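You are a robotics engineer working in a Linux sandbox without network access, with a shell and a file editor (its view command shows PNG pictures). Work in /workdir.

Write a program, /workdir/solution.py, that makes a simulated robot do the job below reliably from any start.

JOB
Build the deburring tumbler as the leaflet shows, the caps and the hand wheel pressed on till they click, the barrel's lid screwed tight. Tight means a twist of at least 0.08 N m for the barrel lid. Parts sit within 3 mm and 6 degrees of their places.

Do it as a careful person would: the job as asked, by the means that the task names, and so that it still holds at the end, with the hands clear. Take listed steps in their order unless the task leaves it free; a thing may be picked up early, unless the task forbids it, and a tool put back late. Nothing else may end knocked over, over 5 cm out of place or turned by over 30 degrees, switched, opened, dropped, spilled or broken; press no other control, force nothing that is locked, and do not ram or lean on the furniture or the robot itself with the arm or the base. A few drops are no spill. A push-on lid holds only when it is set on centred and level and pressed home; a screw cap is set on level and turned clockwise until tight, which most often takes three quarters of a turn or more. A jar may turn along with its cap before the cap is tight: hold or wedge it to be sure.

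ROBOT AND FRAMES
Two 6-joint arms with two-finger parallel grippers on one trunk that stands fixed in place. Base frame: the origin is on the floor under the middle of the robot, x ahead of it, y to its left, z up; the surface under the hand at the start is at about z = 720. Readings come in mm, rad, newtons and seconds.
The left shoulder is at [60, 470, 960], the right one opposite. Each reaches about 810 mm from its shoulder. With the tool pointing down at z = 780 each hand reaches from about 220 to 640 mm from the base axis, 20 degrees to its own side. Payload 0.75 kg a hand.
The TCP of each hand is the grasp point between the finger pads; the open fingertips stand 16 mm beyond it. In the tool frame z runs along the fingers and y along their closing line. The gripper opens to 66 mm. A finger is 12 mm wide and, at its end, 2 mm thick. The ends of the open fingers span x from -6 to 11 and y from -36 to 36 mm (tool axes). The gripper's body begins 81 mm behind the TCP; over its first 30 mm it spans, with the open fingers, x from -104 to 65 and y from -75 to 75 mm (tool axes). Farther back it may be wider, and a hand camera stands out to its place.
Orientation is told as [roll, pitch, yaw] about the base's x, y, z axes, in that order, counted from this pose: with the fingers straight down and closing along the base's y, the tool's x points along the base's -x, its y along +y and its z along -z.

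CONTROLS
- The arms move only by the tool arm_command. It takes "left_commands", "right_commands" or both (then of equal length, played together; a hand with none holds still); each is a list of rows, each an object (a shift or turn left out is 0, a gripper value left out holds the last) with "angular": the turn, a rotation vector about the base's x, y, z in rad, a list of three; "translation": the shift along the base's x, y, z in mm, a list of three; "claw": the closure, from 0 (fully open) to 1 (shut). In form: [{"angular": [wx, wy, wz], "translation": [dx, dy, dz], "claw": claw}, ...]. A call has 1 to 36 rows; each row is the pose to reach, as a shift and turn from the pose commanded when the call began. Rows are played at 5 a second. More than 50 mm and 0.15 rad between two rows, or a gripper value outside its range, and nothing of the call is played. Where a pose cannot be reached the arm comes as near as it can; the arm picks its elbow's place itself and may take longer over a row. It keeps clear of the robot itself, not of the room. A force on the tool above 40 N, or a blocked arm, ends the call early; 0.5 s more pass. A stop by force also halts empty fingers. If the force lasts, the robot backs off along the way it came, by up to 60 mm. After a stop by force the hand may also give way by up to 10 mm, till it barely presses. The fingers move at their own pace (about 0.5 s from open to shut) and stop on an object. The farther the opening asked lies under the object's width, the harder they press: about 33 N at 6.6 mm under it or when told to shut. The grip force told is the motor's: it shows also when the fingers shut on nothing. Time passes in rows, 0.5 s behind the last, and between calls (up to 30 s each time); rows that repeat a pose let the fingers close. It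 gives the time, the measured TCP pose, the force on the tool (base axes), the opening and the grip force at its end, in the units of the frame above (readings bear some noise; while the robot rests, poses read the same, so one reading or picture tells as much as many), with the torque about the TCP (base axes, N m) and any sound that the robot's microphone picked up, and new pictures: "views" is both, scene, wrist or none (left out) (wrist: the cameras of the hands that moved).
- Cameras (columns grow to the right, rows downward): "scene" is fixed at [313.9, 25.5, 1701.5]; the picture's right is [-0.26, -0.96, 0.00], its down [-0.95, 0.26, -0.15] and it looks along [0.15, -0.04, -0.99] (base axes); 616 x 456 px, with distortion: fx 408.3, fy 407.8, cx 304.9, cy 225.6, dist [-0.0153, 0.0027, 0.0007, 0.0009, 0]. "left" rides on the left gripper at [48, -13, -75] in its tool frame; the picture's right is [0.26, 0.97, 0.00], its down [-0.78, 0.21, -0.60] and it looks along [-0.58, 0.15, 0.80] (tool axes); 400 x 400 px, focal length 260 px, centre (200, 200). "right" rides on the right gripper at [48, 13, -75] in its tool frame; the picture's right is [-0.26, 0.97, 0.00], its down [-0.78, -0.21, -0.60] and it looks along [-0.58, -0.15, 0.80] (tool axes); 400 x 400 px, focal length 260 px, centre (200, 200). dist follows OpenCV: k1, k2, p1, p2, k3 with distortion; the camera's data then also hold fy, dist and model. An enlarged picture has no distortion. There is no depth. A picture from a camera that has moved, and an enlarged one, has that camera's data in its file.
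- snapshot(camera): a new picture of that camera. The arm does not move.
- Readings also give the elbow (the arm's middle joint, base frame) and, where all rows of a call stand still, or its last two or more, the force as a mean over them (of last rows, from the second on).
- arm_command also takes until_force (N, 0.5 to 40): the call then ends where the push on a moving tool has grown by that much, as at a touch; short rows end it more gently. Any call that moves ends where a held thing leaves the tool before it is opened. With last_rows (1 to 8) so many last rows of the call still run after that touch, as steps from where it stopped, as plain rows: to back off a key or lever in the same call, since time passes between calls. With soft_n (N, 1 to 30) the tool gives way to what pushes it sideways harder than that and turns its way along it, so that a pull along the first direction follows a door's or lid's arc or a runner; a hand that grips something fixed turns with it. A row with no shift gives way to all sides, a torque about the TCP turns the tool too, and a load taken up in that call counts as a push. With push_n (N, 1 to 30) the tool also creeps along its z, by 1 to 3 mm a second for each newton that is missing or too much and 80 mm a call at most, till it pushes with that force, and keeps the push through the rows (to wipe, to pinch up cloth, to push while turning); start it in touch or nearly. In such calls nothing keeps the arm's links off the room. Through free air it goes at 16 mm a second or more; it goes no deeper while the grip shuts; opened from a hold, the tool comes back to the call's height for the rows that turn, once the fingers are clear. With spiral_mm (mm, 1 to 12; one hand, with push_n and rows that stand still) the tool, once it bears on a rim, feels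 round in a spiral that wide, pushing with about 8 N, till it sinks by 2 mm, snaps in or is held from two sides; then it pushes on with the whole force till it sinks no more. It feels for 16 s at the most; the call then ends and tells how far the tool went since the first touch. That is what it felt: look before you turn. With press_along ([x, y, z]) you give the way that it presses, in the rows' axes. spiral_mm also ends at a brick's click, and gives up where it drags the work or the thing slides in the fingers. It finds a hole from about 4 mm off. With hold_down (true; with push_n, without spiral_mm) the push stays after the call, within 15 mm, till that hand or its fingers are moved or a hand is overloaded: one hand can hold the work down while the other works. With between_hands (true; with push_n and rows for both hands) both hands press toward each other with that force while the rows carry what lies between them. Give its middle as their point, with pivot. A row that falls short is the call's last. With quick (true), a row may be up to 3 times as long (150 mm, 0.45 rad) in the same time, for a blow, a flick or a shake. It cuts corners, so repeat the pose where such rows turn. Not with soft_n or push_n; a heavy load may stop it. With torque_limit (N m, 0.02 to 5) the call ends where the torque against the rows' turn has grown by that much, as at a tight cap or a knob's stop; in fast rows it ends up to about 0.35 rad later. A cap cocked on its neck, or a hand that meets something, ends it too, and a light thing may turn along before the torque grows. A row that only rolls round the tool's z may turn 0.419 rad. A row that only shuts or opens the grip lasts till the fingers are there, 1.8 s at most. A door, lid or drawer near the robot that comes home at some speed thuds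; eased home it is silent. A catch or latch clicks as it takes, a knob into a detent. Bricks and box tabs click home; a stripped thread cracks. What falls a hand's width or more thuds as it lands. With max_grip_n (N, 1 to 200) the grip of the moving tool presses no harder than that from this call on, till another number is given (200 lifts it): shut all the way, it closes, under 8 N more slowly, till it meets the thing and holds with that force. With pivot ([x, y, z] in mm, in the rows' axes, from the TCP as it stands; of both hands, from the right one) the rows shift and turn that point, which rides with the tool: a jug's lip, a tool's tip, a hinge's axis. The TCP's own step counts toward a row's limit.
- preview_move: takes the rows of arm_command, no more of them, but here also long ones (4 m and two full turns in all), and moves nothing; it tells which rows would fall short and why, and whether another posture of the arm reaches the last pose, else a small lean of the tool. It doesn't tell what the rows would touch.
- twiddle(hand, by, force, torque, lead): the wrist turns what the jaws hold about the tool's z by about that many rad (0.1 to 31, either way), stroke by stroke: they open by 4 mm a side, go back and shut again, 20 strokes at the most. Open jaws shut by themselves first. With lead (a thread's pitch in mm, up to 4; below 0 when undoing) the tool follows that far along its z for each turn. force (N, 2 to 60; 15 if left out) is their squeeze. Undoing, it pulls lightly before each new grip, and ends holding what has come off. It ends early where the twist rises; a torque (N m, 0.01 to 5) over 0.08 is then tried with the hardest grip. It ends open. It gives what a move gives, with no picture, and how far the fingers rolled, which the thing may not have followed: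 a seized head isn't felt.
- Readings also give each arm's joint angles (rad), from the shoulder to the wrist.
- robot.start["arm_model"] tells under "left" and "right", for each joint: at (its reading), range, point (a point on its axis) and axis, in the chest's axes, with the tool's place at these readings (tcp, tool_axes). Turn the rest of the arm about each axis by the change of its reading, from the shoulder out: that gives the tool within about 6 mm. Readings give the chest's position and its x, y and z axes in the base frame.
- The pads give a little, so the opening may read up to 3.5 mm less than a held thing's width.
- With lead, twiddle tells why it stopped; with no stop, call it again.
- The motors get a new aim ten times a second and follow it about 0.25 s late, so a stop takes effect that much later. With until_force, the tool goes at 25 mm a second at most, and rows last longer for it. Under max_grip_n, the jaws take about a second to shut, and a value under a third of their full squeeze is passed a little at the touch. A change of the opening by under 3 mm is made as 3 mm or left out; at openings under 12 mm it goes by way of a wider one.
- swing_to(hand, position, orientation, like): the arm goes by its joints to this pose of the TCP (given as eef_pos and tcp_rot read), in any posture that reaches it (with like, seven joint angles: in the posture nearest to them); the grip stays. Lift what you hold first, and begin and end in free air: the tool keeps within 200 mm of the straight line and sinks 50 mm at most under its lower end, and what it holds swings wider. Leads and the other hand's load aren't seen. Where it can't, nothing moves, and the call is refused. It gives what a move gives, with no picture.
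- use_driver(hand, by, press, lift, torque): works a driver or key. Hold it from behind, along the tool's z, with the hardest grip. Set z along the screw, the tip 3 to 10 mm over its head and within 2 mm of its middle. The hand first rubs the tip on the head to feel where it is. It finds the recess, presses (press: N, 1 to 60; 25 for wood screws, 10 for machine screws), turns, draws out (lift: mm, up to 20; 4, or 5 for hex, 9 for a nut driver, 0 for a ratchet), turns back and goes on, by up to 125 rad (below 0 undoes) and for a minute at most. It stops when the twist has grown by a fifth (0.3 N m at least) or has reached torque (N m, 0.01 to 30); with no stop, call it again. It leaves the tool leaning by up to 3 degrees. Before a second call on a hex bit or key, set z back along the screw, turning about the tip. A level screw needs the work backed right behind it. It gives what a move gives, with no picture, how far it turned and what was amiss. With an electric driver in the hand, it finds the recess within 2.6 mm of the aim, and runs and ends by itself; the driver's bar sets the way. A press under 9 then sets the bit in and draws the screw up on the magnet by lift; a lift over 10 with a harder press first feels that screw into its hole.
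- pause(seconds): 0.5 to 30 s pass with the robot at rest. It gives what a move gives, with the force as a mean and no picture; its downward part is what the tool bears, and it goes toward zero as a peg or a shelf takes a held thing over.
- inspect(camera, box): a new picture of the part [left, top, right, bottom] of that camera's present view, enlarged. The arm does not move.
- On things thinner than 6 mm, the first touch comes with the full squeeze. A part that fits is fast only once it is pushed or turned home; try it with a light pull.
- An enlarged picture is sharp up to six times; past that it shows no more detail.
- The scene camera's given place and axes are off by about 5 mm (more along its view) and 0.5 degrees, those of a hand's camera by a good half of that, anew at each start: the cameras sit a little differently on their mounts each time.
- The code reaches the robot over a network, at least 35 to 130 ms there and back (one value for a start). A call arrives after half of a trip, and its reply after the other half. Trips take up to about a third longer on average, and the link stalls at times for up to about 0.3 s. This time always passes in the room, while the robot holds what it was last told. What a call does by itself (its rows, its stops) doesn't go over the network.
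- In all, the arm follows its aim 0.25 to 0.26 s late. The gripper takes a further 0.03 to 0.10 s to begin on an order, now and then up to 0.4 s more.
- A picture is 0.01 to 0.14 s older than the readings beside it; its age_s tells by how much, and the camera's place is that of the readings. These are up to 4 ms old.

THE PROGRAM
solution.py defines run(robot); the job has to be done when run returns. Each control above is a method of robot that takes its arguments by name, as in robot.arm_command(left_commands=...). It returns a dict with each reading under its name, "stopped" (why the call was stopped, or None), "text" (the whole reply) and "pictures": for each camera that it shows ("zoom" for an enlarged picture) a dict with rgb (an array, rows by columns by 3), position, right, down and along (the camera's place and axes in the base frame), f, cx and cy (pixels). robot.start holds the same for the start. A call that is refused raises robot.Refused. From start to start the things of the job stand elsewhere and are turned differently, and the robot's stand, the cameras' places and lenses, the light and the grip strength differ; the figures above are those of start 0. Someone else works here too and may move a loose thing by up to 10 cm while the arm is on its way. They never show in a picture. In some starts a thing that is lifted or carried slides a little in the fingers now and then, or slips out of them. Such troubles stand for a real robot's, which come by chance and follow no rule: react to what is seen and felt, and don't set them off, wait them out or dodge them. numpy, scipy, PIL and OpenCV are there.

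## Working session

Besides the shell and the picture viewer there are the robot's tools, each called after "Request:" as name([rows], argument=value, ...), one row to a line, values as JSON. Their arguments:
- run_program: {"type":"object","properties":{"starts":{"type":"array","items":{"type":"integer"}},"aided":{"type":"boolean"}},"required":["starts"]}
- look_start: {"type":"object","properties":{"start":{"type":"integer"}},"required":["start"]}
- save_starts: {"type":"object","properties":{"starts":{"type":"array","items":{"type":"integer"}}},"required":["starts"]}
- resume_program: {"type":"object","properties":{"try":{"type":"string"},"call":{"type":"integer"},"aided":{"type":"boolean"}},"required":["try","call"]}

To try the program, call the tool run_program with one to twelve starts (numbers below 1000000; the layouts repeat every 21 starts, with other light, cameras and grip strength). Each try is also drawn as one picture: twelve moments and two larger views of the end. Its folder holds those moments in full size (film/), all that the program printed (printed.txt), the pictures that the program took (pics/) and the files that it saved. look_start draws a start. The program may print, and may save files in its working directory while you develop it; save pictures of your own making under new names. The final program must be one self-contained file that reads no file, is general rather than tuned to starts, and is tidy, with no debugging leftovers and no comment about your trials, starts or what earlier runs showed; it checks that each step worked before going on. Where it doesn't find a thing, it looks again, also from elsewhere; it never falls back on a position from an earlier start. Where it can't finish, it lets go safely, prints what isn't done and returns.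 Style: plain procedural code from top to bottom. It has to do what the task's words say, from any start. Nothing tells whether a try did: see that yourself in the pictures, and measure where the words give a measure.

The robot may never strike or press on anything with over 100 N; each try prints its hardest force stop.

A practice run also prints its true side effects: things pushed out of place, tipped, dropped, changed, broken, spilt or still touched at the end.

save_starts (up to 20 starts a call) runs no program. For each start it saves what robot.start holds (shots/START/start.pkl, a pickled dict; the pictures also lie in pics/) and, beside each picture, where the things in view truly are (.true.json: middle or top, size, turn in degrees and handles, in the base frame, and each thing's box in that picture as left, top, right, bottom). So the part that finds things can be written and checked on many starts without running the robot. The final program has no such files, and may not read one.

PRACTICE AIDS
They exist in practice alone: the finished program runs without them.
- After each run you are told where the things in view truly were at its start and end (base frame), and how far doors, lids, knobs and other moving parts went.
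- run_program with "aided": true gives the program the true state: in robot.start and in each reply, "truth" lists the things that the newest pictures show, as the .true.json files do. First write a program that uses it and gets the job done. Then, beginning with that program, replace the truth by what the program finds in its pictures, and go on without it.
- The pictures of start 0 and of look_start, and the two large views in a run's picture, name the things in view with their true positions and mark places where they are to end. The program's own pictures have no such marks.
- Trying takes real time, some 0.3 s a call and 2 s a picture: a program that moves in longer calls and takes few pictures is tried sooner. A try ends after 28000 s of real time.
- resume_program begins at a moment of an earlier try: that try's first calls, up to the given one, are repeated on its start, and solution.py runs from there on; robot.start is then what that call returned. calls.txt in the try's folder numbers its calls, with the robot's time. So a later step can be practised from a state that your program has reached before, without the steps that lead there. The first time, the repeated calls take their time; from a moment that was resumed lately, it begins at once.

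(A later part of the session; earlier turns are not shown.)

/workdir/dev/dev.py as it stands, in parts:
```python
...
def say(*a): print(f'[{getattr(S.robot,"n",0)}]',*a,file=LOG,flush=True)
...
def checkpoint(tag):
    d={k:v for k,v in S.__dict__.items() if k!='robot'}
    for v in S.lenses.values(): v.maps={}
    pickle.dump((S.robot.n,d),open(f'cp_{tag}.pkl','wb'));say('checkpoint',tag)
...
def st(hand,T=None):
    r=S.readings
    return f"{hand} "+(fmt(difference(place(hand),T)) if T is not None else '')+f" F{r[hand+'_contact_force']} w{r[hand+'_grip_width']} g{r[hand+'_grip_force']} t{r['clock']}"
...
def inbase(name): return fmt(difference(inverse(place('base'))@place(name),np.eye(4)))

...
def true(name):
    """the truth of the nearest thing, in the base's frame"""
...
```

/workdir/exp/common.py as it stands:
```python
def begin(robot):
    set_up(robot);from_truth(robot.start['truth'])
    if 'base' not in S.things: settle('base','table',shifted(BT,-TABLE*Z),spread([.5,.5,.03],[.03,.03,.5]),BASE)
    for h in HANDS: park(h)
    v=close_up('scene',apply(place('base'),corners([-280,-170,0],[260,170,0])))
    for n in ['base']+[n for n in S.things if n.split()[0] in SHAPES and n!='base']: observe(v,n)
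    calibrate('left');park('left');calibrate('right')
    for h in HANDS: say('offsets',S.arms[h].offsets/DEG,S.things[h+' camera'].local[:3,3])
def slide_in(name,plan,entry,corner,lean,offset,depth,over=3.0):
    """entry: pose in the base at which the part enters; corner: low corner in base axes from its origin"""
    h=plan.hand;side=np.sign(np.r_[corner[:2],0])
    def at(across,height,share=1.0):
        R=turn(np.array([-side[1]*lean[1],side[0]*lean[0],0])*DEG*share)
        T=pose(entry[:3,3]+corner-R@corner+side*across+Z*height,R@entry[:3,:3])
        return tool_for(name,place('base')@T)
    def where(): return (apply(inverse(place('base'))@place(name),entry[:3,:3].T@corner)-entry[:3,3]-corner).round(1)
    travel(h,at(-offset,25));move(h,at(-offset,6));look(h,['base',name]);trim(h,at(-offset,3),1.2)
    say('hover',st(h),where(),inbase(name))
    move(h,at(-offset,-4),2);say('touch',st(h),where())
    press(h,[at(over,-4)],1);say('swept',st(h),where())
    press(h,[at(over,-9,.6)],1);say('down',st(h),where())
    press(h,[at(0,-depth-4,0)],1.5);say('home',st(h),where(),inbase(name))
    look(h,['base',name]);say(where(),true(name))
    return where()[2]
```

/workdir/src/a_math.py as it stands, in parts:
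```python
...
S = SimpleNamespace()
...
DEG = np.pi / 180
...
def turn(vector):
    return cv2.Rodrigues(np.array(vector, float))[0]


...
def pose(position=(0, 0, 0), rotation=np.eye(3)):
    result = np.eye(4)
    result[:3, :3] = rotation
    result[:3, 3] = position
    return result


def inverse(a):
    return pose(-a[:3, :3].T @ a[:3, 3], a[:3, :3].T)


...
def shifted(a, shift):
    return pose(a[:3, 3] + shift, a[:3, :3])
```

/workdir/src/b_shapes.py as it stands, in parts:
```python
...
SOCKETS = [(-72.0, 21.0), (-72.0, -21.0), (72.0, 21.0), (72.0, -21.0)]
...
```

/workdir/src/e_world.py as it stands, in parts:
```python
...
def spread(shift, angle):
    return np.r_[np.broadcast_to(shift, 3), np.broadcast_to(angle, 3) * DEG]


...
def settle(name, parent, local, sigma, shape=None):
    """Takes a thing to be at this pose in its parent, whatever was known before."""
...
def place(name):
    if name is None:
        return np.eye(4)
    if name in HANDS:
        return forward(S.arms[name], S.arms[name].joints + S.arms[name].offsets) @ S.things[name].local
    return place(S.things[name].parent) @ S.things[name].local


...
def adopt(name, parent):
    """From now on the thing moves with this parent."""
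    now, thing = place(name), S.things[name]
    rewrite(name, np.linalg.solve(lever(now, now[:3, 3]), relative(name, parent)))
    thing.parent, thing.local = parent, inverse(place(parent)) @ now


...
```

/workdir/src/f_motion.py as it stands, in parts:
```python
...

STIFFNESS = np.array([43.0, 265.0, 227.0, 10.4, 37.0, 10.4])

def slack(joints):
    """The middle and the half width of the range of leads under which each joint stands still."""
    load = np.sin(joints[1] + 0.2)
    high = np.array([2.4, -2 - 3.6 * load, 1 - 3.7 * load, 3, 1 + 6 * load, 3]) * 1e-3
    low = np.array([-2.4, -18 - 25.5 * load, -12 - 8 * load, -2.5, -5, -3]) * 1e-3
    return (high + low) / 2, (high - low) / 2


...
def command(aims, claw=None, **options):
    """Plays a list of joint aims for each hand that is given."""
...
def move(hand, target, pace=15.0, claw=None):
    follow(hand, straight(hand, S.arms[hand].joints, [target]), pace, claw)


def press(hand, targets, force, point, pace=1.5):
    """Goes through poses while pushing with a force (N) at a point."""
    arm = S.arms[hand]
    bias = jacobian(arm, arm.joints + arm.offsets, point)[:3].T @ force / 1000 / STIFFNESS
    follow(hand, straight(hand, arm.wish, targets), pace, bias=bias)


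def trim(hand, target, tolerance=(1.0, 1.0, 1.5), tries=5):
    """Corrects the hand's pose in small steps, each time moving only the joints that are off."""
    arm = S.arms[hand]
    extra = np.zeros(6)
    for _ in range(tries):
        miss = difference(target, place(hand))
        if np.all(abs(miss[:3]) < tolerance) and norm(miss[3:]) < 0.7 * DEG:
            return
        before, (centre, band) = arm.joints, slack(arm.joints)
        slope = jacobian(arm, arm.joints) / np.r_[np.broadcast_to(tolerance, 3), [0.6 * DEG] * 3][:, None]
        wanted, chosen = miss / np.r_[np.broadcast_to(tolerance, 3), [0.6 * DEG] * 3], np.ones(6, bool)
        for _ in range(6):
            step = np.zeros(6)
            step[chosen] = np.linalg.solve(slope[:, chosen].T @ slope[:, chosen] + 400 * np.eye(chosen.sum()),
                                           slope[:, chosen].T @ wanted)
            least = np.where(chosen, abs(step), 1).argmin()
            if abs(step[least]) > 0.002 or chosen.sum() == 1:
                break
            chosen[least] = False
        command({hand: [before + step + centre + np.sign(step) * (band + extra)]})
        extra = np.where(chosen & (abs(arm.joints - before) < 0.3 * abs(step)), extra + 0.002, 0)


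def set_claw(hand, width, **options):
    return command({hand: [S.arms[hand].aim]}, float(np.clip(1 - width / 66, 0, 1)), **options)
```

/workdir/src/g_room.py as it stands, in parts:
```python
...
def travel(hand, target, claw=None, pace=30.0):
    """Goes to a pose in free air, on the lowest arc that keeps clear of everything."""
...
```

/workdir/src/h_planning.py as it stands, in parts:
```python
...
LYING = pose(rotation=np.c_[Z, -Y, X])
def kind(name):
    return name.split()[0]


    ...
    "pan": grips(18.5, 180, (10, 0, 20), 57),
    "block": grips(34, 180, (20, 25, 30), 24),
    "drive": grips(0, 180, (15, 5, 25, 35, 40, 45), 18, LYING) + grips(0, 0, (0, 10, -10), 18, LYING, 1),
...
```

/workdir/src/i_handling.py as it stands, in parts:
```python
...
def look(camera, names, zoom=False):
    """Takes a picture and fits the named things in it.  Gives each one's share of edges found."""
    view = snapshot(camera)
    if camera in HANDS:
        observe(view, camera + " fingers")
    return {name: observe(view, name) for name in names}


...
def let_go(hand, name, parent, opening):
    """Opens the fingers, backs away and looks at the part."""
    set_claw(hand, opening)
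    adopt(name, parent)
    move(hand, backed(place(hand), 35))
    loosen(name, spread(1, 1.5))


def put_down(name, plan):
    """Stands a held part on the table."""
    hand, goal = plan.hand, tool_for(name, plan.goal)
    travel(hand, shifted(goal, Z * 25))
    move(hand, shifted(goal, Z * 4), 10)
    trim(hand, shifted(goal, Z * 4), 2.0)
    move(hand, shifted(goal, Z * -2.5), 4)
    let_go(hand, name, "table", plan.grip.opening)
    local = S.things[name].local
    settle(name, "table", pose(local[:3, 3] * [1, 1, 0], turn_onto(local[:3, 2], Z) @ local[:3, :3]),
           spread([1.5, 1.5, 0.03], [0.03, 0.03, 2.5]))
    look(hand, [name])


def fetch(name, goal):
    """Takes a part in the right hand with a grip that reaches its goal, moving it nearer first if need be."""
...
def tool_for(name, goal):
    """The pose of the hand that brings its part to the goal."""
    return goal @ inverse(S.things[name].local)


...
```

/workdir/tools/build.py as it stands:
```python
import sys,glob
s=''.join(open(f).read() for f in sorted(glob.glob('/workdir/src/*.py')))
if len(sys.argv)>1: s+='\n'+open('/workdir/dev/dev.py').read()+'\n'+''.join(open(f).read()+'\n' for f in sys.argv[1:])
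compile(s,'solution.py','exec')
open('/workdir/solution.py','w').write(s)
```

```bash
cd /workdir && cut -c1-200 $(ls -d runs/* | tail -1)/dev.txt
```

```text
[6]   obs right 259 base 0.95 [ 6.64 -4.51  2.9  -0.25 -1.12 -3.82] sd [20.93 21.06 18.64  3.06  3.12  3.32]
[8]   obs right 259 base 0.95 [ 0.74 -0.4  -0.87 -0.18 -0.33 -0.07] sd [1.16 1.22 1.1  0.36 0.38 0.3 ]
[10]   obs right 259 base 0.89 [-0.49  0.14 -0.07  0.02  0.04  0.03] sd [1.24 1.23 1.06 0.35 0.36 0.32]
[12]   obs right 259 base 0.9 [ 0.08  0.14  0.29  0.08 -0.04  0.01] sd [0.68 0.71 0.65 0.23 0.24 0.21]
[20] tilt 20 [ 0.86  1.02  1.04 -0.05  0.7   0.16]
[21] [0, 0, -2] read [11.74  0.45  2.4 ] tip [-2.15 -0.97  3.02] rot [-0.27  0.08  0.12] lead [ -1.9  -15.48  -2.9   -4.57 -11.6    4.15]
[22] [0, 0, -5] read [0.85 0.14 2.  ] tip [-0.17 -0.46  0.31] rot [-0.28 -0.15 -0.17] lead [-1.75 -8.51 -6.77 -1.77 -0.98 -2.34]
[23] [0, 0, -10] read [-6.01 -0.37  7.6 ] tip [ 0.43 -0.61 -0.38] rot [-0.29 -0.27 -0.17] lead [-1.97  2.92 -0.6  -0.55  8.39 -2.39]
[24] [0, 0, -20] read [-2.12  0.42 14.1 ] tip [ 0.58 -0.78 -0.46] rot [-0.43 -0.54  0.11] lead [-0.65 23.96 20.43 -5.06 19.61  8.08]
[25] [0, 0, -28] read [-19.72  -1.82  20.  ] tip [ 0.6  -0.71 -0.58] rot [-0.32 -0.55 -0.22] lead [-2.01 42.45 32.92  1.29 33.86 -2.75]
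[26] [0, 0, -20] read [-10.96  -0.95  14.4 ] tip [ 0.84 -0.71 -0.47] rot [-0.44 -0.65 -0.12] lead [-0.96 23.82 21.68 -3.42 16.14  2.68]
[27] [0, 3, -20] read [-12.14  -7.24  15.1 ] tip [ 0.97 -0.52 -0.52] rot [ 0.87 -0.52  0.45] lead [-51.28  25.02  19.02 -16.6   19.81 -10.11]
[28] [0, 6, -20] read [  0.24 -11.1   16.1 ] tip [ 1.33  0.48 -0.54] rot [ 1.83 -0.68  1.11] lead [-97.54  24.59  21.61 -33.08  16.84 -10.43]
[29] [0, -3, -20] read [-12.95   5.41  17.4 ] tip [ 1.03  0.31 -0.6 ] rot [-1.85 -0.69 -1.12] lead [51.08 25.12 18.25 20.46 16.21  9.2 ]
[30] [0, -6, -20] read [-12.68  10.65  16.8 ] tip [ 0.95  0.2  -0.57] rot [-2.4  -0.75 -1.54] lead [96.97 25.08 19.3  32.41 16.5   9.96]
[31] [0, 0, -20] read [ 0.5  -0.35 15.6 ] tip [ 1.36  0.2  -0.48] rot [-0.06 -0.68 -0.04] lead [-1.6  26.44 18.34 -6.06 17.21 -0.95]
[32] [6, 0, -20] read [-11.53   0.04  17.2 ] tip [ 3.6   0.03 -0.54] rot [-0.35 -1.52 -0.22] lead [ 4.62 31.22 32.76  4.88 31.39  1.55]
[33] [-6, 0, -20] read [12.59 -0.11 25.9 ] tip [ 3.32  0.29 -0.87] rot [-0.15 -1.08 -0.24] lead [ -6.39  23.59   4.49  -2.83 -22.15  -3.61]
[34] [0, 0, -10] read [11.17  0.88 14.8 ] tip [ 3.48  0.26 -0.66] rot [-0.21 -1.13 -0.22] lead [-1.01  6.15 -1.13 -0.28 -8.07 -1.7 ]
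[35] [0, 0, 0] read [6.72 0.79 1.9 ] tip [-2.7  -0.12  2.91] rot [-0.19  0.36 -0.2 ] lead [ -1.66 -17.33  -9.37   0.04  -7.2   -4.18]
[40] tilt 5 [ 0.7   0.65  1.78  0.    0.6  -0.02]
[41] [0, 0, -2] read [-1.28  1.13 -5.8 ] tip [-3.07  1.18  1.66] rot [ 0.09  0.4  -0.06] lead [  1.15 -33.63  -8.84   4.13  -4.65  -3.52]
[42] [0, 0, -5] read [-1.91  0.07 -3.9 ] tip [-4.22  0.64  2.15] rot [-0.07  0.64  0.01] lead [  1.25 -28.05  -4.96  -1.8   -0.67   2.22]
[43] [0, 0, -10] read [-3.47  0.63 -1.9 ] tip [-3.85  0.9   1.95] rot [ 0.04  0.63 -0.  ] lead [  0.89 -19.33  -1.69   0.81   3.31  -1.1 ]
[44] [0, 0, -20] read [-2.12 -0.01  4.8 ] tip [0.49 0.07 0.  ] rot [ 0.  0. -0.] lead [-0.23 -2.39 -1.15  0.51  6.31 -2.7 ]
[45] [0, 0, -28] read [ 0.57 -0.14 11.3 ] tip [ 0.49  0.07 -0.1 ] rot [ 0.  0. -0.] lead [-0.23 10.41  5.99 -0.32  8.77 -2.7 ]
[46] [0, 0, -20] read [-0.64 -0.5   7.  ] tip [ 0.43  0.16 -0.  ] rot [ 0.06 -0.01 -0.01] lead [-0.55 -2.87 -1.21  2.45  4.87 -4.52]
[47] [0, 3, -20] read [ 2.7  -5.08  5.5 ] tip [ 1.04  1.99 -0.01] rot [ 0.9  -0.23  1.1 ] lead [-33.78  -3.26  -1.24 -11.24   0.16  -6.06]
[48] [0, 6, -20] read [-3.17 -5.45  0.8 ] tip [ 1.81  9.72 -0.14] rot [ 2.1  -0.35  1.71] lead [-56.52  -3.84  -2.1  -11.83  -0.7  -13.4 ]
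[49] [0, -3, -20] read [-0.23  6.86  7.3 ] tip [ 0.74 -0.47  0.05] rot [-0.93 -0.09 -0.98] lead [36.73 -3.03  0.44 21.5   1.63  7.09]
[50] [0, -6, -20] read [1.75 5.59 7.2 ] tip [  0.92 -16.52  -0.05] rot [-2.17 -0.45 -0.91] lead [40.84 -3.45  1.9  13.54 -2.93  5.73]
[51] [0, 0, -20] read [-2.88 -6.16  8.5 ] tip [  1.18 -16.38  -0.13] rot [-0.55 -0.48  1.21] lead [-33.29  -3.06  -1.15 -21.89  -5.76  -5.2 ]
[52] [6, 0, -20] read [-6.56 -4.75  6.6 ] tip [  4.2  -13.91  -0.17] rot [-0.09 -1.26  1.79] lead [-34.35   2.89  10.16  -6.72  16.38  -3.33]
[53]    !! stopped in row 3 (right hand): the force on the tool passed its limit at 40 N (the readings are from after the stop); the commanded pose is now the measured one ['stops so far: 1, the harde
```

```bash
cd /workdir && python3 - <<'E'
s=open('src/f_motion.py').read()
s=s.replace("STIFFNESS = np.array([43.0, 265.0, 227.0, 10.4, 37.0, 10.4])","STIFFNESS = np.array([72.0, 195.0, 175.0, 40.0, 42.0, 20.0])")
s=s.replace('''def trim(''','''def relax(hand):
    """Stops pressing, and stays."""
    arm = S.arms[hand]
    command({hand: [arm.joints + slack(arm.joints)[0]] * 2})
    arm.wish, arm.bias = arm.joints, np.zeros(6)


def trim(''')
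s=s.replace('''        command({hand: [before + step + centre + np.sign(step) * (band + extra)]})
''','''        command({hand: [before + step + centre + np.sign(step) * (band + extra)]})
        arm.wish = arm.joints
''')
open('src/f_motion.py','w').write(s)
s=open('src/i_handling.py').read()
s=s.replace('''    set_claw(hand, opening)
    adopt(name, parent)''','''    relax(hand)
    set_claw(hand, opening)
    adopt(name, parent)''')
s=s.replace("    move(hand, shifted(goal, Z * -2.5), 4)\n","    move(hand, shifted(goal, Z * -1), 3)\n    press(hand, [shifted(goal, Z * -2)], -2 * Z, place(name)[:3, 3])\n")
open('src/i_handling.py','w').write(s)
s=open('exp/common.py').read()
s=s[:s.index('def slide_in')]
open('exp/common.py','w').write(s)
E
cat > src/j_fitting.py <<'E'

# ---------------------------------------------------------------- fitting parts
# A part is lowered leaning and a little beside its place, so that one edge dips in.  It is then slid along till
# that edge meets its wall, where the rest follows.  Shifts, leans (degrees) and forces are in the base's axes.

def posed(name, goal, shift, lean=(0, 0)):
    """The tool's pose that holds a part so far from its goal, with its top leaning toward x and y."""
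    rotation = turn(np.array([-lean[1], lean[0], 0]) * DEG)
    return tool_for(name, place("base") @ pose(goal[:3, 3] + shift, rotation @ goal[:3, :3]))


def offset(name, goal):
    return (inverse(place("base")) @ place(name))[:3, 3] - goal[:3, 3]


def hover(name, goal, shift, lean, way=Z):
    """Brings a held part to just before its place, and looks at both."""
    travel("right", posed(name, goal, shift + way * 22, lean))
    move("right", posed(name, goal, shift + way * 3, lean))
    look("right", ["base", name])
    trim("right", posed(name, goal, shift, lean), 1.2)
    say("hover", offset(name, goal))


def guide(name, goal, shift, lean=(0, 0), force=(0, 0, 0)):
    """Leads a held part on while pushing it.  Gives how far it then is from its goal."""
    press("right", [posed(name, goal, shift, lean)], place("base")[:3, :3] @ force, place(name)[:3, 3])
    say("guide", shift, force, "->", offset(name, goal), place("base")[:3, :3].T @ S.readings["right_contact_force"])
    return offset(name, goal)


def sink(name, goal, side, lean):
    """Sinks the pan or a block into its hollow.  Tells whether it went in."""
    lean = np.array([-lean[0], side * lean[1]])
    hover(name, goal, np.array([2.5, -2.5 * side, 15]), lean)
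    guide(name, goal, [2.5, -2.5 * side, 9], lean)
    guide(name, goal, [2.5, -2.5 * side, 8], lean, [0, 0, -3])
    guide(name, goal, [-2, 1.5 * side, 7], lean, [-1, 2.5 * side, -3.5])
    if guide(name, goal, [-1, side, 3], lean / 2, [0, side, -3.5])[2] > 7:
        return False
    return guide(name, goal, [0, 0, -1], force=[0, 0, -5])[2] < 3.5


def lay_roller(name, goal):
    lean = np.array([-2, 0])
    hover(name, goal, np.array([2.0, 0, 19]), lean)
    guide(name, goal, [2, 0, 7], lean)
    guide(name, goal, [2, 0, 6], lean, [0, 0, -2])
    guide(name, goal, [-1.5, 0, 5], lean, [0, 0, -2])
    return guide(name, goal, [0, 0, -1], force=[0, 0, -3])[2] < 3


def click_cap(name, goal, side):
    lean = np.array([5, 3 * side])
    hover(name, goal, np.array([2.0, 2.0 * side, 13]), lean)
    guide(name, goal, [2, 2 * side, 7.5], lean)
    guide(name, goal, [2, 2 * side, 6.5], lean, [0, 0, -2.5])
    guide(name, goal, [2, -1.5 * side, 5.5], lean, [0, -2 * side, -2.5])
    guide(name, goal, [2, 0, 2], lean * [1, 0], [0, 0, -2.5])
    guide(name, goal, [-2.5, 0, 1], lean * [1, 0], [-1, 0, -2.5])
    guide(name, goal, [0, 0, -1], force=[0, 0, -4])
    look("right", [name])
    say(true(name))
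    for force in (8, 14, 20, 26):
        guide(name, goal, [0, 0, -1 - force / 20], force=[0, 0, -force])
        if "click" in S.readings["text"]:
            return True
    return False
E
cat > exp/e5.py <<'E'
def attempt(n,goal,fn,opening,*a):
    plan=fetch(n,place('base')@goal);say('====',n,st('right'),plan.grip.tilt)
    goal=inverse(place('base'))@plan.goal
    for k in range(3):
        ok=fn(n,goal,*a);look('right',[]);say('result',ok,true(n))
        if ok: break
        relax('right');move('right',shifted(place('right'),Z*15))
    let_go('right',n,'base',opening)
    if ok: settle(n,'base',goal,spread([.4,.4,.5],.5))
    look('right',['base',n]);say(inbase(n),true(n))
def run(robot):
    robot=rec.Rec(robot);begin(robot)
    attempt('pan',pose([0,0,10]),sink,66,-1,(1.5,2.5))
    bl=sorted([n for n in S.things if kind(n)=='block'],key=lambda n:-place(n)[:3,3]@place('base')[:3,1])
    for n,(x,y) in zip(bl,SOCKETS[::-1]): attempt(n,pose([x,y,10]),sink,30,np.sign(y),(6,4.5))
    checkpoint('blocks')
    attempt('drive',pose([0,-21,47.5])@LYING,lay_roller,26)
    attempt('idle',pose([0,21,47.5])@LYING,lay_roller,26)
    checkpoint('rollers')
    for k,(x,y) in enumerate(SOCKETS): attempt(f'cap {k+1}',pose([x,y,47]),click_cap,36,-np.sign(y))
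    checkpoint('caps')
E
sed -i 's/"block": grips(34, 180, (20, 25, 30), 24)/"block": grips(33, 180, (25, 20, 30), 24)/' src/h_planning.py
python3 tools/build.py exp/common.py exp/e5.py
```

```text
(no output)
```

Request:
run_program(starts=[3], aided=true)

```text
start 3: the program crashed; ended at 432 s after 331 calls; force stops 0; side effects: bearing is still touched; bearing cap is still touched; chip pan is still touched; picture: runs/016_start3/film.png
truly, at the start (base frame, mm): chip pan middle [430.0, -8.0, 730.0], turned -131.0 degrees; bearing block middle [564.0, 188.0, 743.0], turned -124.0 degrees; bearing block middle [559.0, 124.0, 743.0], turned -124.0 degrees; bearing block middle [494.0, 49.0, 743.0], turned -128.0 degrees; bearing block middle [515.0, 82.0, 743.0], turned -104.0 degrees; drive roller middle [583.0, -188.0, 740.0], turned 138.0 degrees; idle roller middle [627.0, -213.0, 740.0], turned 138.0 degrees; tumbler barrel middle [668.0, -62.0, 769.0], turned 80.0 degrees; bearing cap middle [241.0, -203.0, 726.0], turned -177.0 degrees; bearing cap middle [333.0, -40.0, 726.0], turned -140.0 degrees; bearing cap middle [291.0, -82.0, 726.0], turned -125.0 degrees; bearing cap middle [335.0, -110.0, 726.0], turned -161.0 degrees; hand wheel middle [386.0, -250.0, 729.0], turned 21.0 degrees; barrel lid middle [346.0, -299.0, 727.0], turned 53.0 degrees; tumbler base middle [491.0, -110.0, 730.0], turned -135.0 degrees; roller rest middle [608.0, -196.0, 731.0], turned -132.0 degrees
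truly, at the end (base frame, mm): chip pan middle [490.0, -110.0, 740.0], turned -135.0 degrees; bearing block middle [556.0, -74.0, 754.0], turned -136.0 degrees; bearing block middle [455.0, -176.0, 753.0], turned -135.0 degrees; bearing block middle [425.0, -146.0, 753.0], turned -135.0 degrees; bearing block middle [527.0, -43.0, 753.0], turned -135.0 degrees; drive roller middle [468.0, -103.0, 767.0], turned 135.0 degrees; idle roller middle [504.0, -126.0, 773.0], turned 152.0 degrees; tumbler barrel middle [668.0, -62.0, 769.0], turned 80.0 degrees; bearing cap middle [553.0, -76.0, 776.0], turned 44.0 degrees; bearing cap middle [333.0, -40.0, 726.0], turned -140.0 degrees; bearing cap middle [291.0, -82.0, 726.0], turned -125.0 degrees; bearing cap middle [335.0, -110.0, 726.0], turned -161.0 degrees; hand wheel middle [386.0, -250.0, 729.0], turned 21.0 degrees; barrel lid middle [346.0, -299.0, 727.0], turned 53.0 degrees; tumbler base middle [491.0, -110.0, 730.0], turned -135.0 degrees; roller rest middle [609.0, -197.0, 731.0], turned -132.0 degrees
Traceback (most recent call last):
  File "solution.py", line 1403, in run
    for k,(x,y) in enumerate(SOCKETS): attempt(f'cap {k+1}',pose([x,y,47]),click_cap,36,-np.sign(y))
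                                       ~~~~~~~^^^^^^^^^^^^^^^^^^^^^^^^^^^^^^^^^^^^^^^^^^^^^^^^^^^^^^
  File "solution.py", line 1390, in attempt
    relax('right');move('right',shifted(place('right'),Z*15))
    ~~~~~^^^^^^^^^
  File "solution.py", line 844, in relax
    command({hand: [arm.joints + slack(arm.joints)[0]] * 2})
    ~~~~~~~^^^^^^^^^^^^^^^^^^^^^^^^^^^^^^^^^^^^^^^^^^^^^^^^^
  File "solution.py", line 1362, in command
    r=_command(aims,claw,**o)
  File "solution.py", line 762, in command
    reply = take_readings(S.robot.arm_command(**options))
                          ~~~~~~~~~~~~~~~~~~~^^^^^^^^^^^
  File "/workdir/dev/rec.py", line 14, in call
    r=fn(**kw); s._log(name,kw,r); return r
Refused: row 1 steps farther than a row can; nothing moved
```

```bash
cd /workdir && grep -v " obs " $(ls -d runs/* | tail -1)/dev.txt | sed 's/np.float64//g' | cut -c1-160
```

```text
[22] offsets [-1.41  1.87 -3.81  0.77  5.43 -5.91] [ 51.26 -13.54 -79.1 ]
[22] offsets [-0.62  0.47 -0.06  0.97  0.44 -4.68] [ 43.49  11.65 -75.92]
[32] ==== pan right  F[3.3, 4.4, -5.7] w55.9 g28.0 t46.9 10
[37] hover [ 2.92  2.3  14.23]
[38] guide [2.5, 2.5, 9] (0, 0, 0) -> [1.12 2.04 9.91] [11.03 -1.4   2.1 ]
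[39] guide [2.5, 2.5, 8] [0, 0, -3] -> [-0.58  2.23  8.38] [-0.5   0.21  5.7 ]
[40] guide [-2, -1.5, 7] [-1, -2.5, -3.5] -> [-0.21 -0.38  1.92] [11.24  2.91  2.2 ]
[41] guide [-1, -1, 3] [0, -1, -3.5] -> [ 0.27 -0.41  0.43] [-16.76   1.6   -4.8 ]
[42] guide [0, 0, -1] [0, 0, -5] -> [-0.54 -0.35 -0.57] [-15.49   0.33  -0.3 ]
[43] result True TRUE chip pan [ 0.7 -0.7 20. ] yaw -135.0 tilt 0 base [491.0, -110.0, 730.0] -135.0
[47] [-0.01 -0.29  9.04  0.05  0.13  0.16] TRUE chip pan [ 0.7 -0.7 20. ] yaw -135.0 tilt 0 base [491.0, -110.0, 730.0] -135.0
[61] ==== block 3 right  F[2.4, 4.4, -5.8] w23.2 g28.3 t78.0 30
[65] hover [ 2.69  2.8  15.55]
[66] guide [2.5, (2.5), 9] (0, 0, 0) -> [ 2.6   2.24 10.63] [ 0.57 -0.28  7.2 ]
[67] guide [2.5, (2.5), 8] [0, 0, -3] -> [ 0.82  2.17 10.37] [-0.71 -0.85 11.5 ]
[68] guide [-2, (-1.5), 7] [-1, (-2.5), -3.5] -> [-1.25 -0.67  5.03] [7.92 2.42 5.  ]
[69] guide [-1, (-1.0), 3] [0, (-1.0), -3.5] -> [-0.81 -0.5   4.02] [-10.89   1.82  -4.5 ]
[70] guide [0, 0, -1] [0, 0, -5] -> [ 0.08 -0.44  0.68] [-11.17   1.11  -2.8 ]
[71] result True TRUE bearing block [ 70.7 -21.2  33. ] yaw -135.0 tilt 2 base [491.0, -110.0, 730.0] -135.0
[75] [ 71.97 -21.06   9.73   0.24  -0.09   0.06] TRUE bearing block [ 72.1 -21.2  33. ] yaw -135.0 tilt 0 base [491.0, -110.0, 730.0] -135.0
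[105] ==== block 2 right  F[1.6, 0.8, -6.6] w23.2 g27.9 t139.4 20
[109] hover [ 3.03 -3.04 14.5 ]
[110] guide [2.5, (-2.5), 9] (0, 0, 0) -> [ 1.53 -2.74  9.64] [-2.19 -0.07  5.6 ]
[111] guide [2.5, (-2.5), 8] [0, 0, -3] -> [ 1.   -2.78  9.41] [-2.05  0.78 10.9 ]
[112] guide [-2, (1.5), 7] [-1, (2.5), -3.5] -> [-0.72  0.15  4.29] [11.82 -4.86  4.4 ]
[113] guide [-1, (1.0), 3] [0, (1.0), -3.5] -> [-0.08  0.33  1.75] [-11.6    0.54  -5.6 ]
[114] guide [0, 0, -1] [0, 0, -5] -> [-0.2  -0.03 -0.35] [-12.31   2.1   -3.2 ]
[115] result True TRUE bearing block [71.4 20.5 33. ] yaw -135.0 tilt 1 base [491.0, -110.0, 730.0] -135.0
[119] [72.09 20.83 10.12  0.2   0.05 -0.08] TRUE bearing block [71.4 20.5 33. ] yaw -135.0 tilt 0 base [491.0, -110.0, 730.0] -135.0
[155] ==== block 4 right  F[0.8, -0.1, -6.3] w23.2 g27.9 t204.7 25
[158] hover [ 2.9   1.27 15.58]
[159] guide [2.5, (2.5), 9] (0, 0, 0) -> [1.16 1.61 9.72] [-7.42 -0.37  7.  ]
[160] guide [2.5, (2.5), 8] [0, 0, -3] -> [0.77 1.67 9.59] [-5.94 -0.01 11.9 ]
[161] guide [-2, (-1.5), 7] [-1, (-2.5), -3.5] -> [ 0.04 -0.03  3.96] [16.75  3.36  5.2 ]
[162] guide [-1, (-1.0), 3] [0, (-1.0), -3.5] -> [0.25 0.3  0.78] [-17.68   2.51  -2.1 ]
[163] guide [0, 0, -1] [0, 0, -5] -> [ 0.69  0.1  -0.1 ] [-14.5    0.18   1.  ]
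[164] result True TRUE bearing block [-72.1 -21.2  33. ] yaw -135.0 tilt 1 base [491.0, -110.0, 730.0] -135.0
[168] [-71.98 -21.09   9.94   0.23  -0.     0.05] TRUE bearing block [-72.1 -21.2  33. ] yaw -135.0 tilt 0 base [491.0, -110.0, 730.0] -135.0
[200] ==== block 1 right  F[2.5, 3.6, -5.5] w23.2 g28.2 t266.8 25
[204] hover [ 2.58 -3.15 13.92]
[205] guide [2.5, (-2.5), 9] (0, 0, 0) -> [ 2.09 -3.16  9.57] [0.56 0.14 6.2 ]
[206] guide [2.5, (-2.5), 8] [0, 0, -3] -> [ 1.71 -3.09  9.37] [ 7.5  -1.82 10.5 ]
[207] guide [-2, (1.5), 7] [-1, (2.5), -3.5] -> [0.88 0.32 2.09] [19.6  -5.39  5.4 ]
[208] guide [-1, (1.0), 3] [0, (1.0), -3.5] -> [0.93 0.4  0.33] [-17.61   1.01  -2.3 ]
[209] guide [0, 0, -1] [0, 0, -5] -> [ 1.05  0.5  -0.41] [-14.93   2.15   1.2 ]
[210] result True TRUE bearing block [-72.1  21.2  33. ] yaw -135.0 tilt 0 base [491.0, -110.0, 730.0] -135.0
[214] [-72.09  20.96  10.11   0.13  -0.13  -0.  ] TRUE bearing block [-72.8  20.5  33. ] yaw -135.0 tilt 0 base [491.0, -110.0, 730.0] -135.0
[214] checkpoint blocks
[223] ==== drive right  F[1.2, 0.4, -7.1] w17.1 g27.9 t294.5 15
[229] hover [ 1.79 -0.73 19.99]
[230] guide [2, 0, 7] (0, 0, 0) -> [2.01 0.02 8.07] [-0.35 -0.78  5.1 ]
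[231] guide [2, 0, 6] [0, 0, -2] -> [ 2.71 -0.1   4.87] [-1.2  -0.21  7.5 ]
[232] guide [-1.5, 0, 5] [0, 0, -2] -> [-0.07 -0.13  5.15] [12.09 -0.18  6.1 ]
[233] guide [0, 0, -1] [0, 0, -3] -> [-1.76 -0.44  4.72] [-9.41  0.19  3.5 ]
[234] result False TRUE drive roller [  9.9 -21.2  53. ] yaw 162.0 tilt 86 base [491.0, -110.0, 730.0] -135.0
[239] hover [ 3.04 -0.41 19.91]
[240] guide [2, 0, 7] (0, 0, 0) -> [ 1.26 -0.3   7.66] [ 1.63 -0.77  4.8 ]
[241] guide [2, 0, 6] [0, 0, -2] -> [ 2.16 -0.08  4.86] [3.04 0.22 6.5 ]
[242] guide [-1.5, 0, 5] [0, 0, -2] -> [-1.21 -0.11  4.68] [10.89 -0.68  5.2 ]
[243] guide [0, 0, -1] [0, 0, -3] -> [-1.22 -0.1   4.49] [-10.89   0.54   2.9 ]
[244] result False TRUE drive roller [  9.9 -21.2  53. ] yaw 160.0 tilt 86 base [491.0, -110.0, 730.0] -135.0
[251] hover [ 2.19  0.62 18.19]
[252] guide [2, 0, 7] (0, 0, 0) -> [ 0.91 -0.35  7.98] [ 5.87 -0.2   3.2 ]
[253] guide [2, 0, 6] [0, 0, -2] -> [-0.53 -0.68  7.04] [-1.49  0.07  4.7 ]
[254] guide [-1.5, 0, 5] [0, 0, -2] -> [-0.73 -0.67  4.41] [11.74 -0.67  4.6 ]
[255] guide [0, 0, -1] [0, 0, -3] -> [ 1.16 -0.33 -0.54] [-11.24   0.46   0.4 ]
[256] result True TRUE drive roller [ 11.3 -21.2  47. ] yaw 135.0 tilt 90 base [491.0, -110.0, 730.0] -135.0
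[260] [   0.29  -21.2    47.1  -126.81   -0.24 -127.53] TRUE drive roller [ 11.3 -21.2  47. ] yaw 135.0 tilt 90 base [491.0, -110.0, 730.0] -135.0
[269] ==== idle right  F[1.5, 1.1, -6.6] w17.1 g26.9 t348.8 15
[274] hover [ 2.77 -0.15 18.29]
[275] guide [2, 0, 7] (0, 0, 0) -> [ 3.76 -0.26  7.3 ] [ 4.88 -1.05  5.3 ]
[276] guide [2, 0, 6] [0, 0, -2] -> [ 2.44 -0.26  5.18] [ 3.61 -1.19  6.4 ]
[277] guide [-1.5, 0, 5] [0, 0, -2] -> [-0.51  0.14  5.1 ] [12.66 -1.59  5.6 ]
[278] guide [0, 0, -1] [0, 0, -3] -> [-0.88  0.12  4.71] [-9.9   0.96  2.6 ]
[279] result False TRUE idle roller [-0.7 20.5 53. ] yaw 163.0 tilt 86 base [491.0, -110.0, 730.0] -135.0
[284] hover [ 3.52  0.05 20.03]
[285] guide [2, 0, 7] (0, 0, 0) -> [1.41 0.24 7.38] [-2.76  1.2   3.8 ]
[286] guide [2, 0, 6] [0, 0, -2] -> [ 1.82 -0.42  5.31] [ 0.28 -0.14  4.6 ]
[287] guide [-1.5, 0, 5] [0, 0, -2] -> [-0.42  0.02  4.78] [11.32 -1.95  7.4 ]
[288] guide [0, 0, -1] [0, 0, -3] -> [-1.16 -0.03  4.56] [-11.25   1.6    2.  ]
[289] result False TRUE idle roller [-1.4 21.2 53. ] yaw 161.0 tilt 86 base [491.0, -110.0, 730.0] -135.0
[294] hover [ 3.39  0.18 20.04]
[295] guide [2, 0, 7] (0, 0, 0) -> [1.97 0.23 7.2 ] [-2.12 -0.43  4.2 ]
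[296] guide [2, 0, 6] [0, 0, -2] -> [ 2.02 -0.25  5.28] [-1.7  -0.57  5.3 ]
[297] guide [-1.5, 0, 5] [0, 0, -2] -> [-1.05 -0.16  4.43] [10.61 -1.67  5.8 ]
[298] guide [0, 0, -1] [0, 0, -3] -> [-1.   -0.13  4.22] [-11.25   1.03   3.  ]
[299] result False TRUE idle roller [-0.7 20.5 53. ] yaw 160.0 tilt 86 base [491.0, -110.0, 730.0] -135.0
[305] [   1.79   21.04   63.89 -126.92    0.12 -127.48] TRUE idle roller [ 1.4 21.2 53. ] yaw 150.0 tilt 86 base [491.0, -110.0, 730.0] -135.0
[305] checkpoint rollers
[315] ==== cap 1 right  F[4.7, 5.2, -6.1] w29.3 g28.2 t407.6 25
[318] hover [ 2.42 -2.76 12.89]
[319] guide [2, (-2.0), 7.5] (0, 0, 0) -> [ 1.1  -1.52 12.49] [ 8.06 -1.11  9.2 ]
[320] guide [2, (-2.0), 6.5] [0, 0, -2.5] -> [ 0.23 -0.29 12.7 ] [ 7.49 -0.4  13.8 ]
[321] guide [2, (1.5), 5.5] [0, (2.0), -2.5] -> [-0.34  6.89 11.89] [12.81 -3.28 10.8 ]
[322] guide [2, 0, 2] [0, 0, -2.5] -> [-0.38  8.67 12.14] [11.1  -1.03 12.5 ]
[323] guide [-2.5, 0, 1] [-1, 0, -2.5] -> [-5.54  9.31 11.86] [11.52 -0.6  14.2 ]
[324] guide [0, 0, -1] [0, 0, -4] -> [-5.19  7.57 11.45] [ 8.06  0.45 15.  ]
[325] TRUE bearing cap [-77.8  28.3  61. ] yaw 44.0 tilt 9 base [491.0, -110.0, 730.0] -135.0
[326] guide [0, 0, -1.4] [0, 0, -8] -> [-4.9   7.04 11.04] [ 2.75  0.37 20.7 ]
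[327] guide [0, 0, -1.7] [0, 0, -14] -> [-4.18  6.36 10.55] [ 3.03  0.65 26.7 ]
[328] guide [0, 0, -2.0] [0, 0, -20] -> [ 14.42  -1.13 -30.48] [-13.73   1.66  15.3 ]
[329] guide [0, 0, -2.3] [0, 0, -26] -> [ 14.31  -1.08 -30.58] [-4.11  0.7  20.7 ]
[330] result False TRUE bearing block [-71.4  20.5  34. ] yaw -136.0 tilt 5 base [491.0, -110.0, 730.0] -135.0
```

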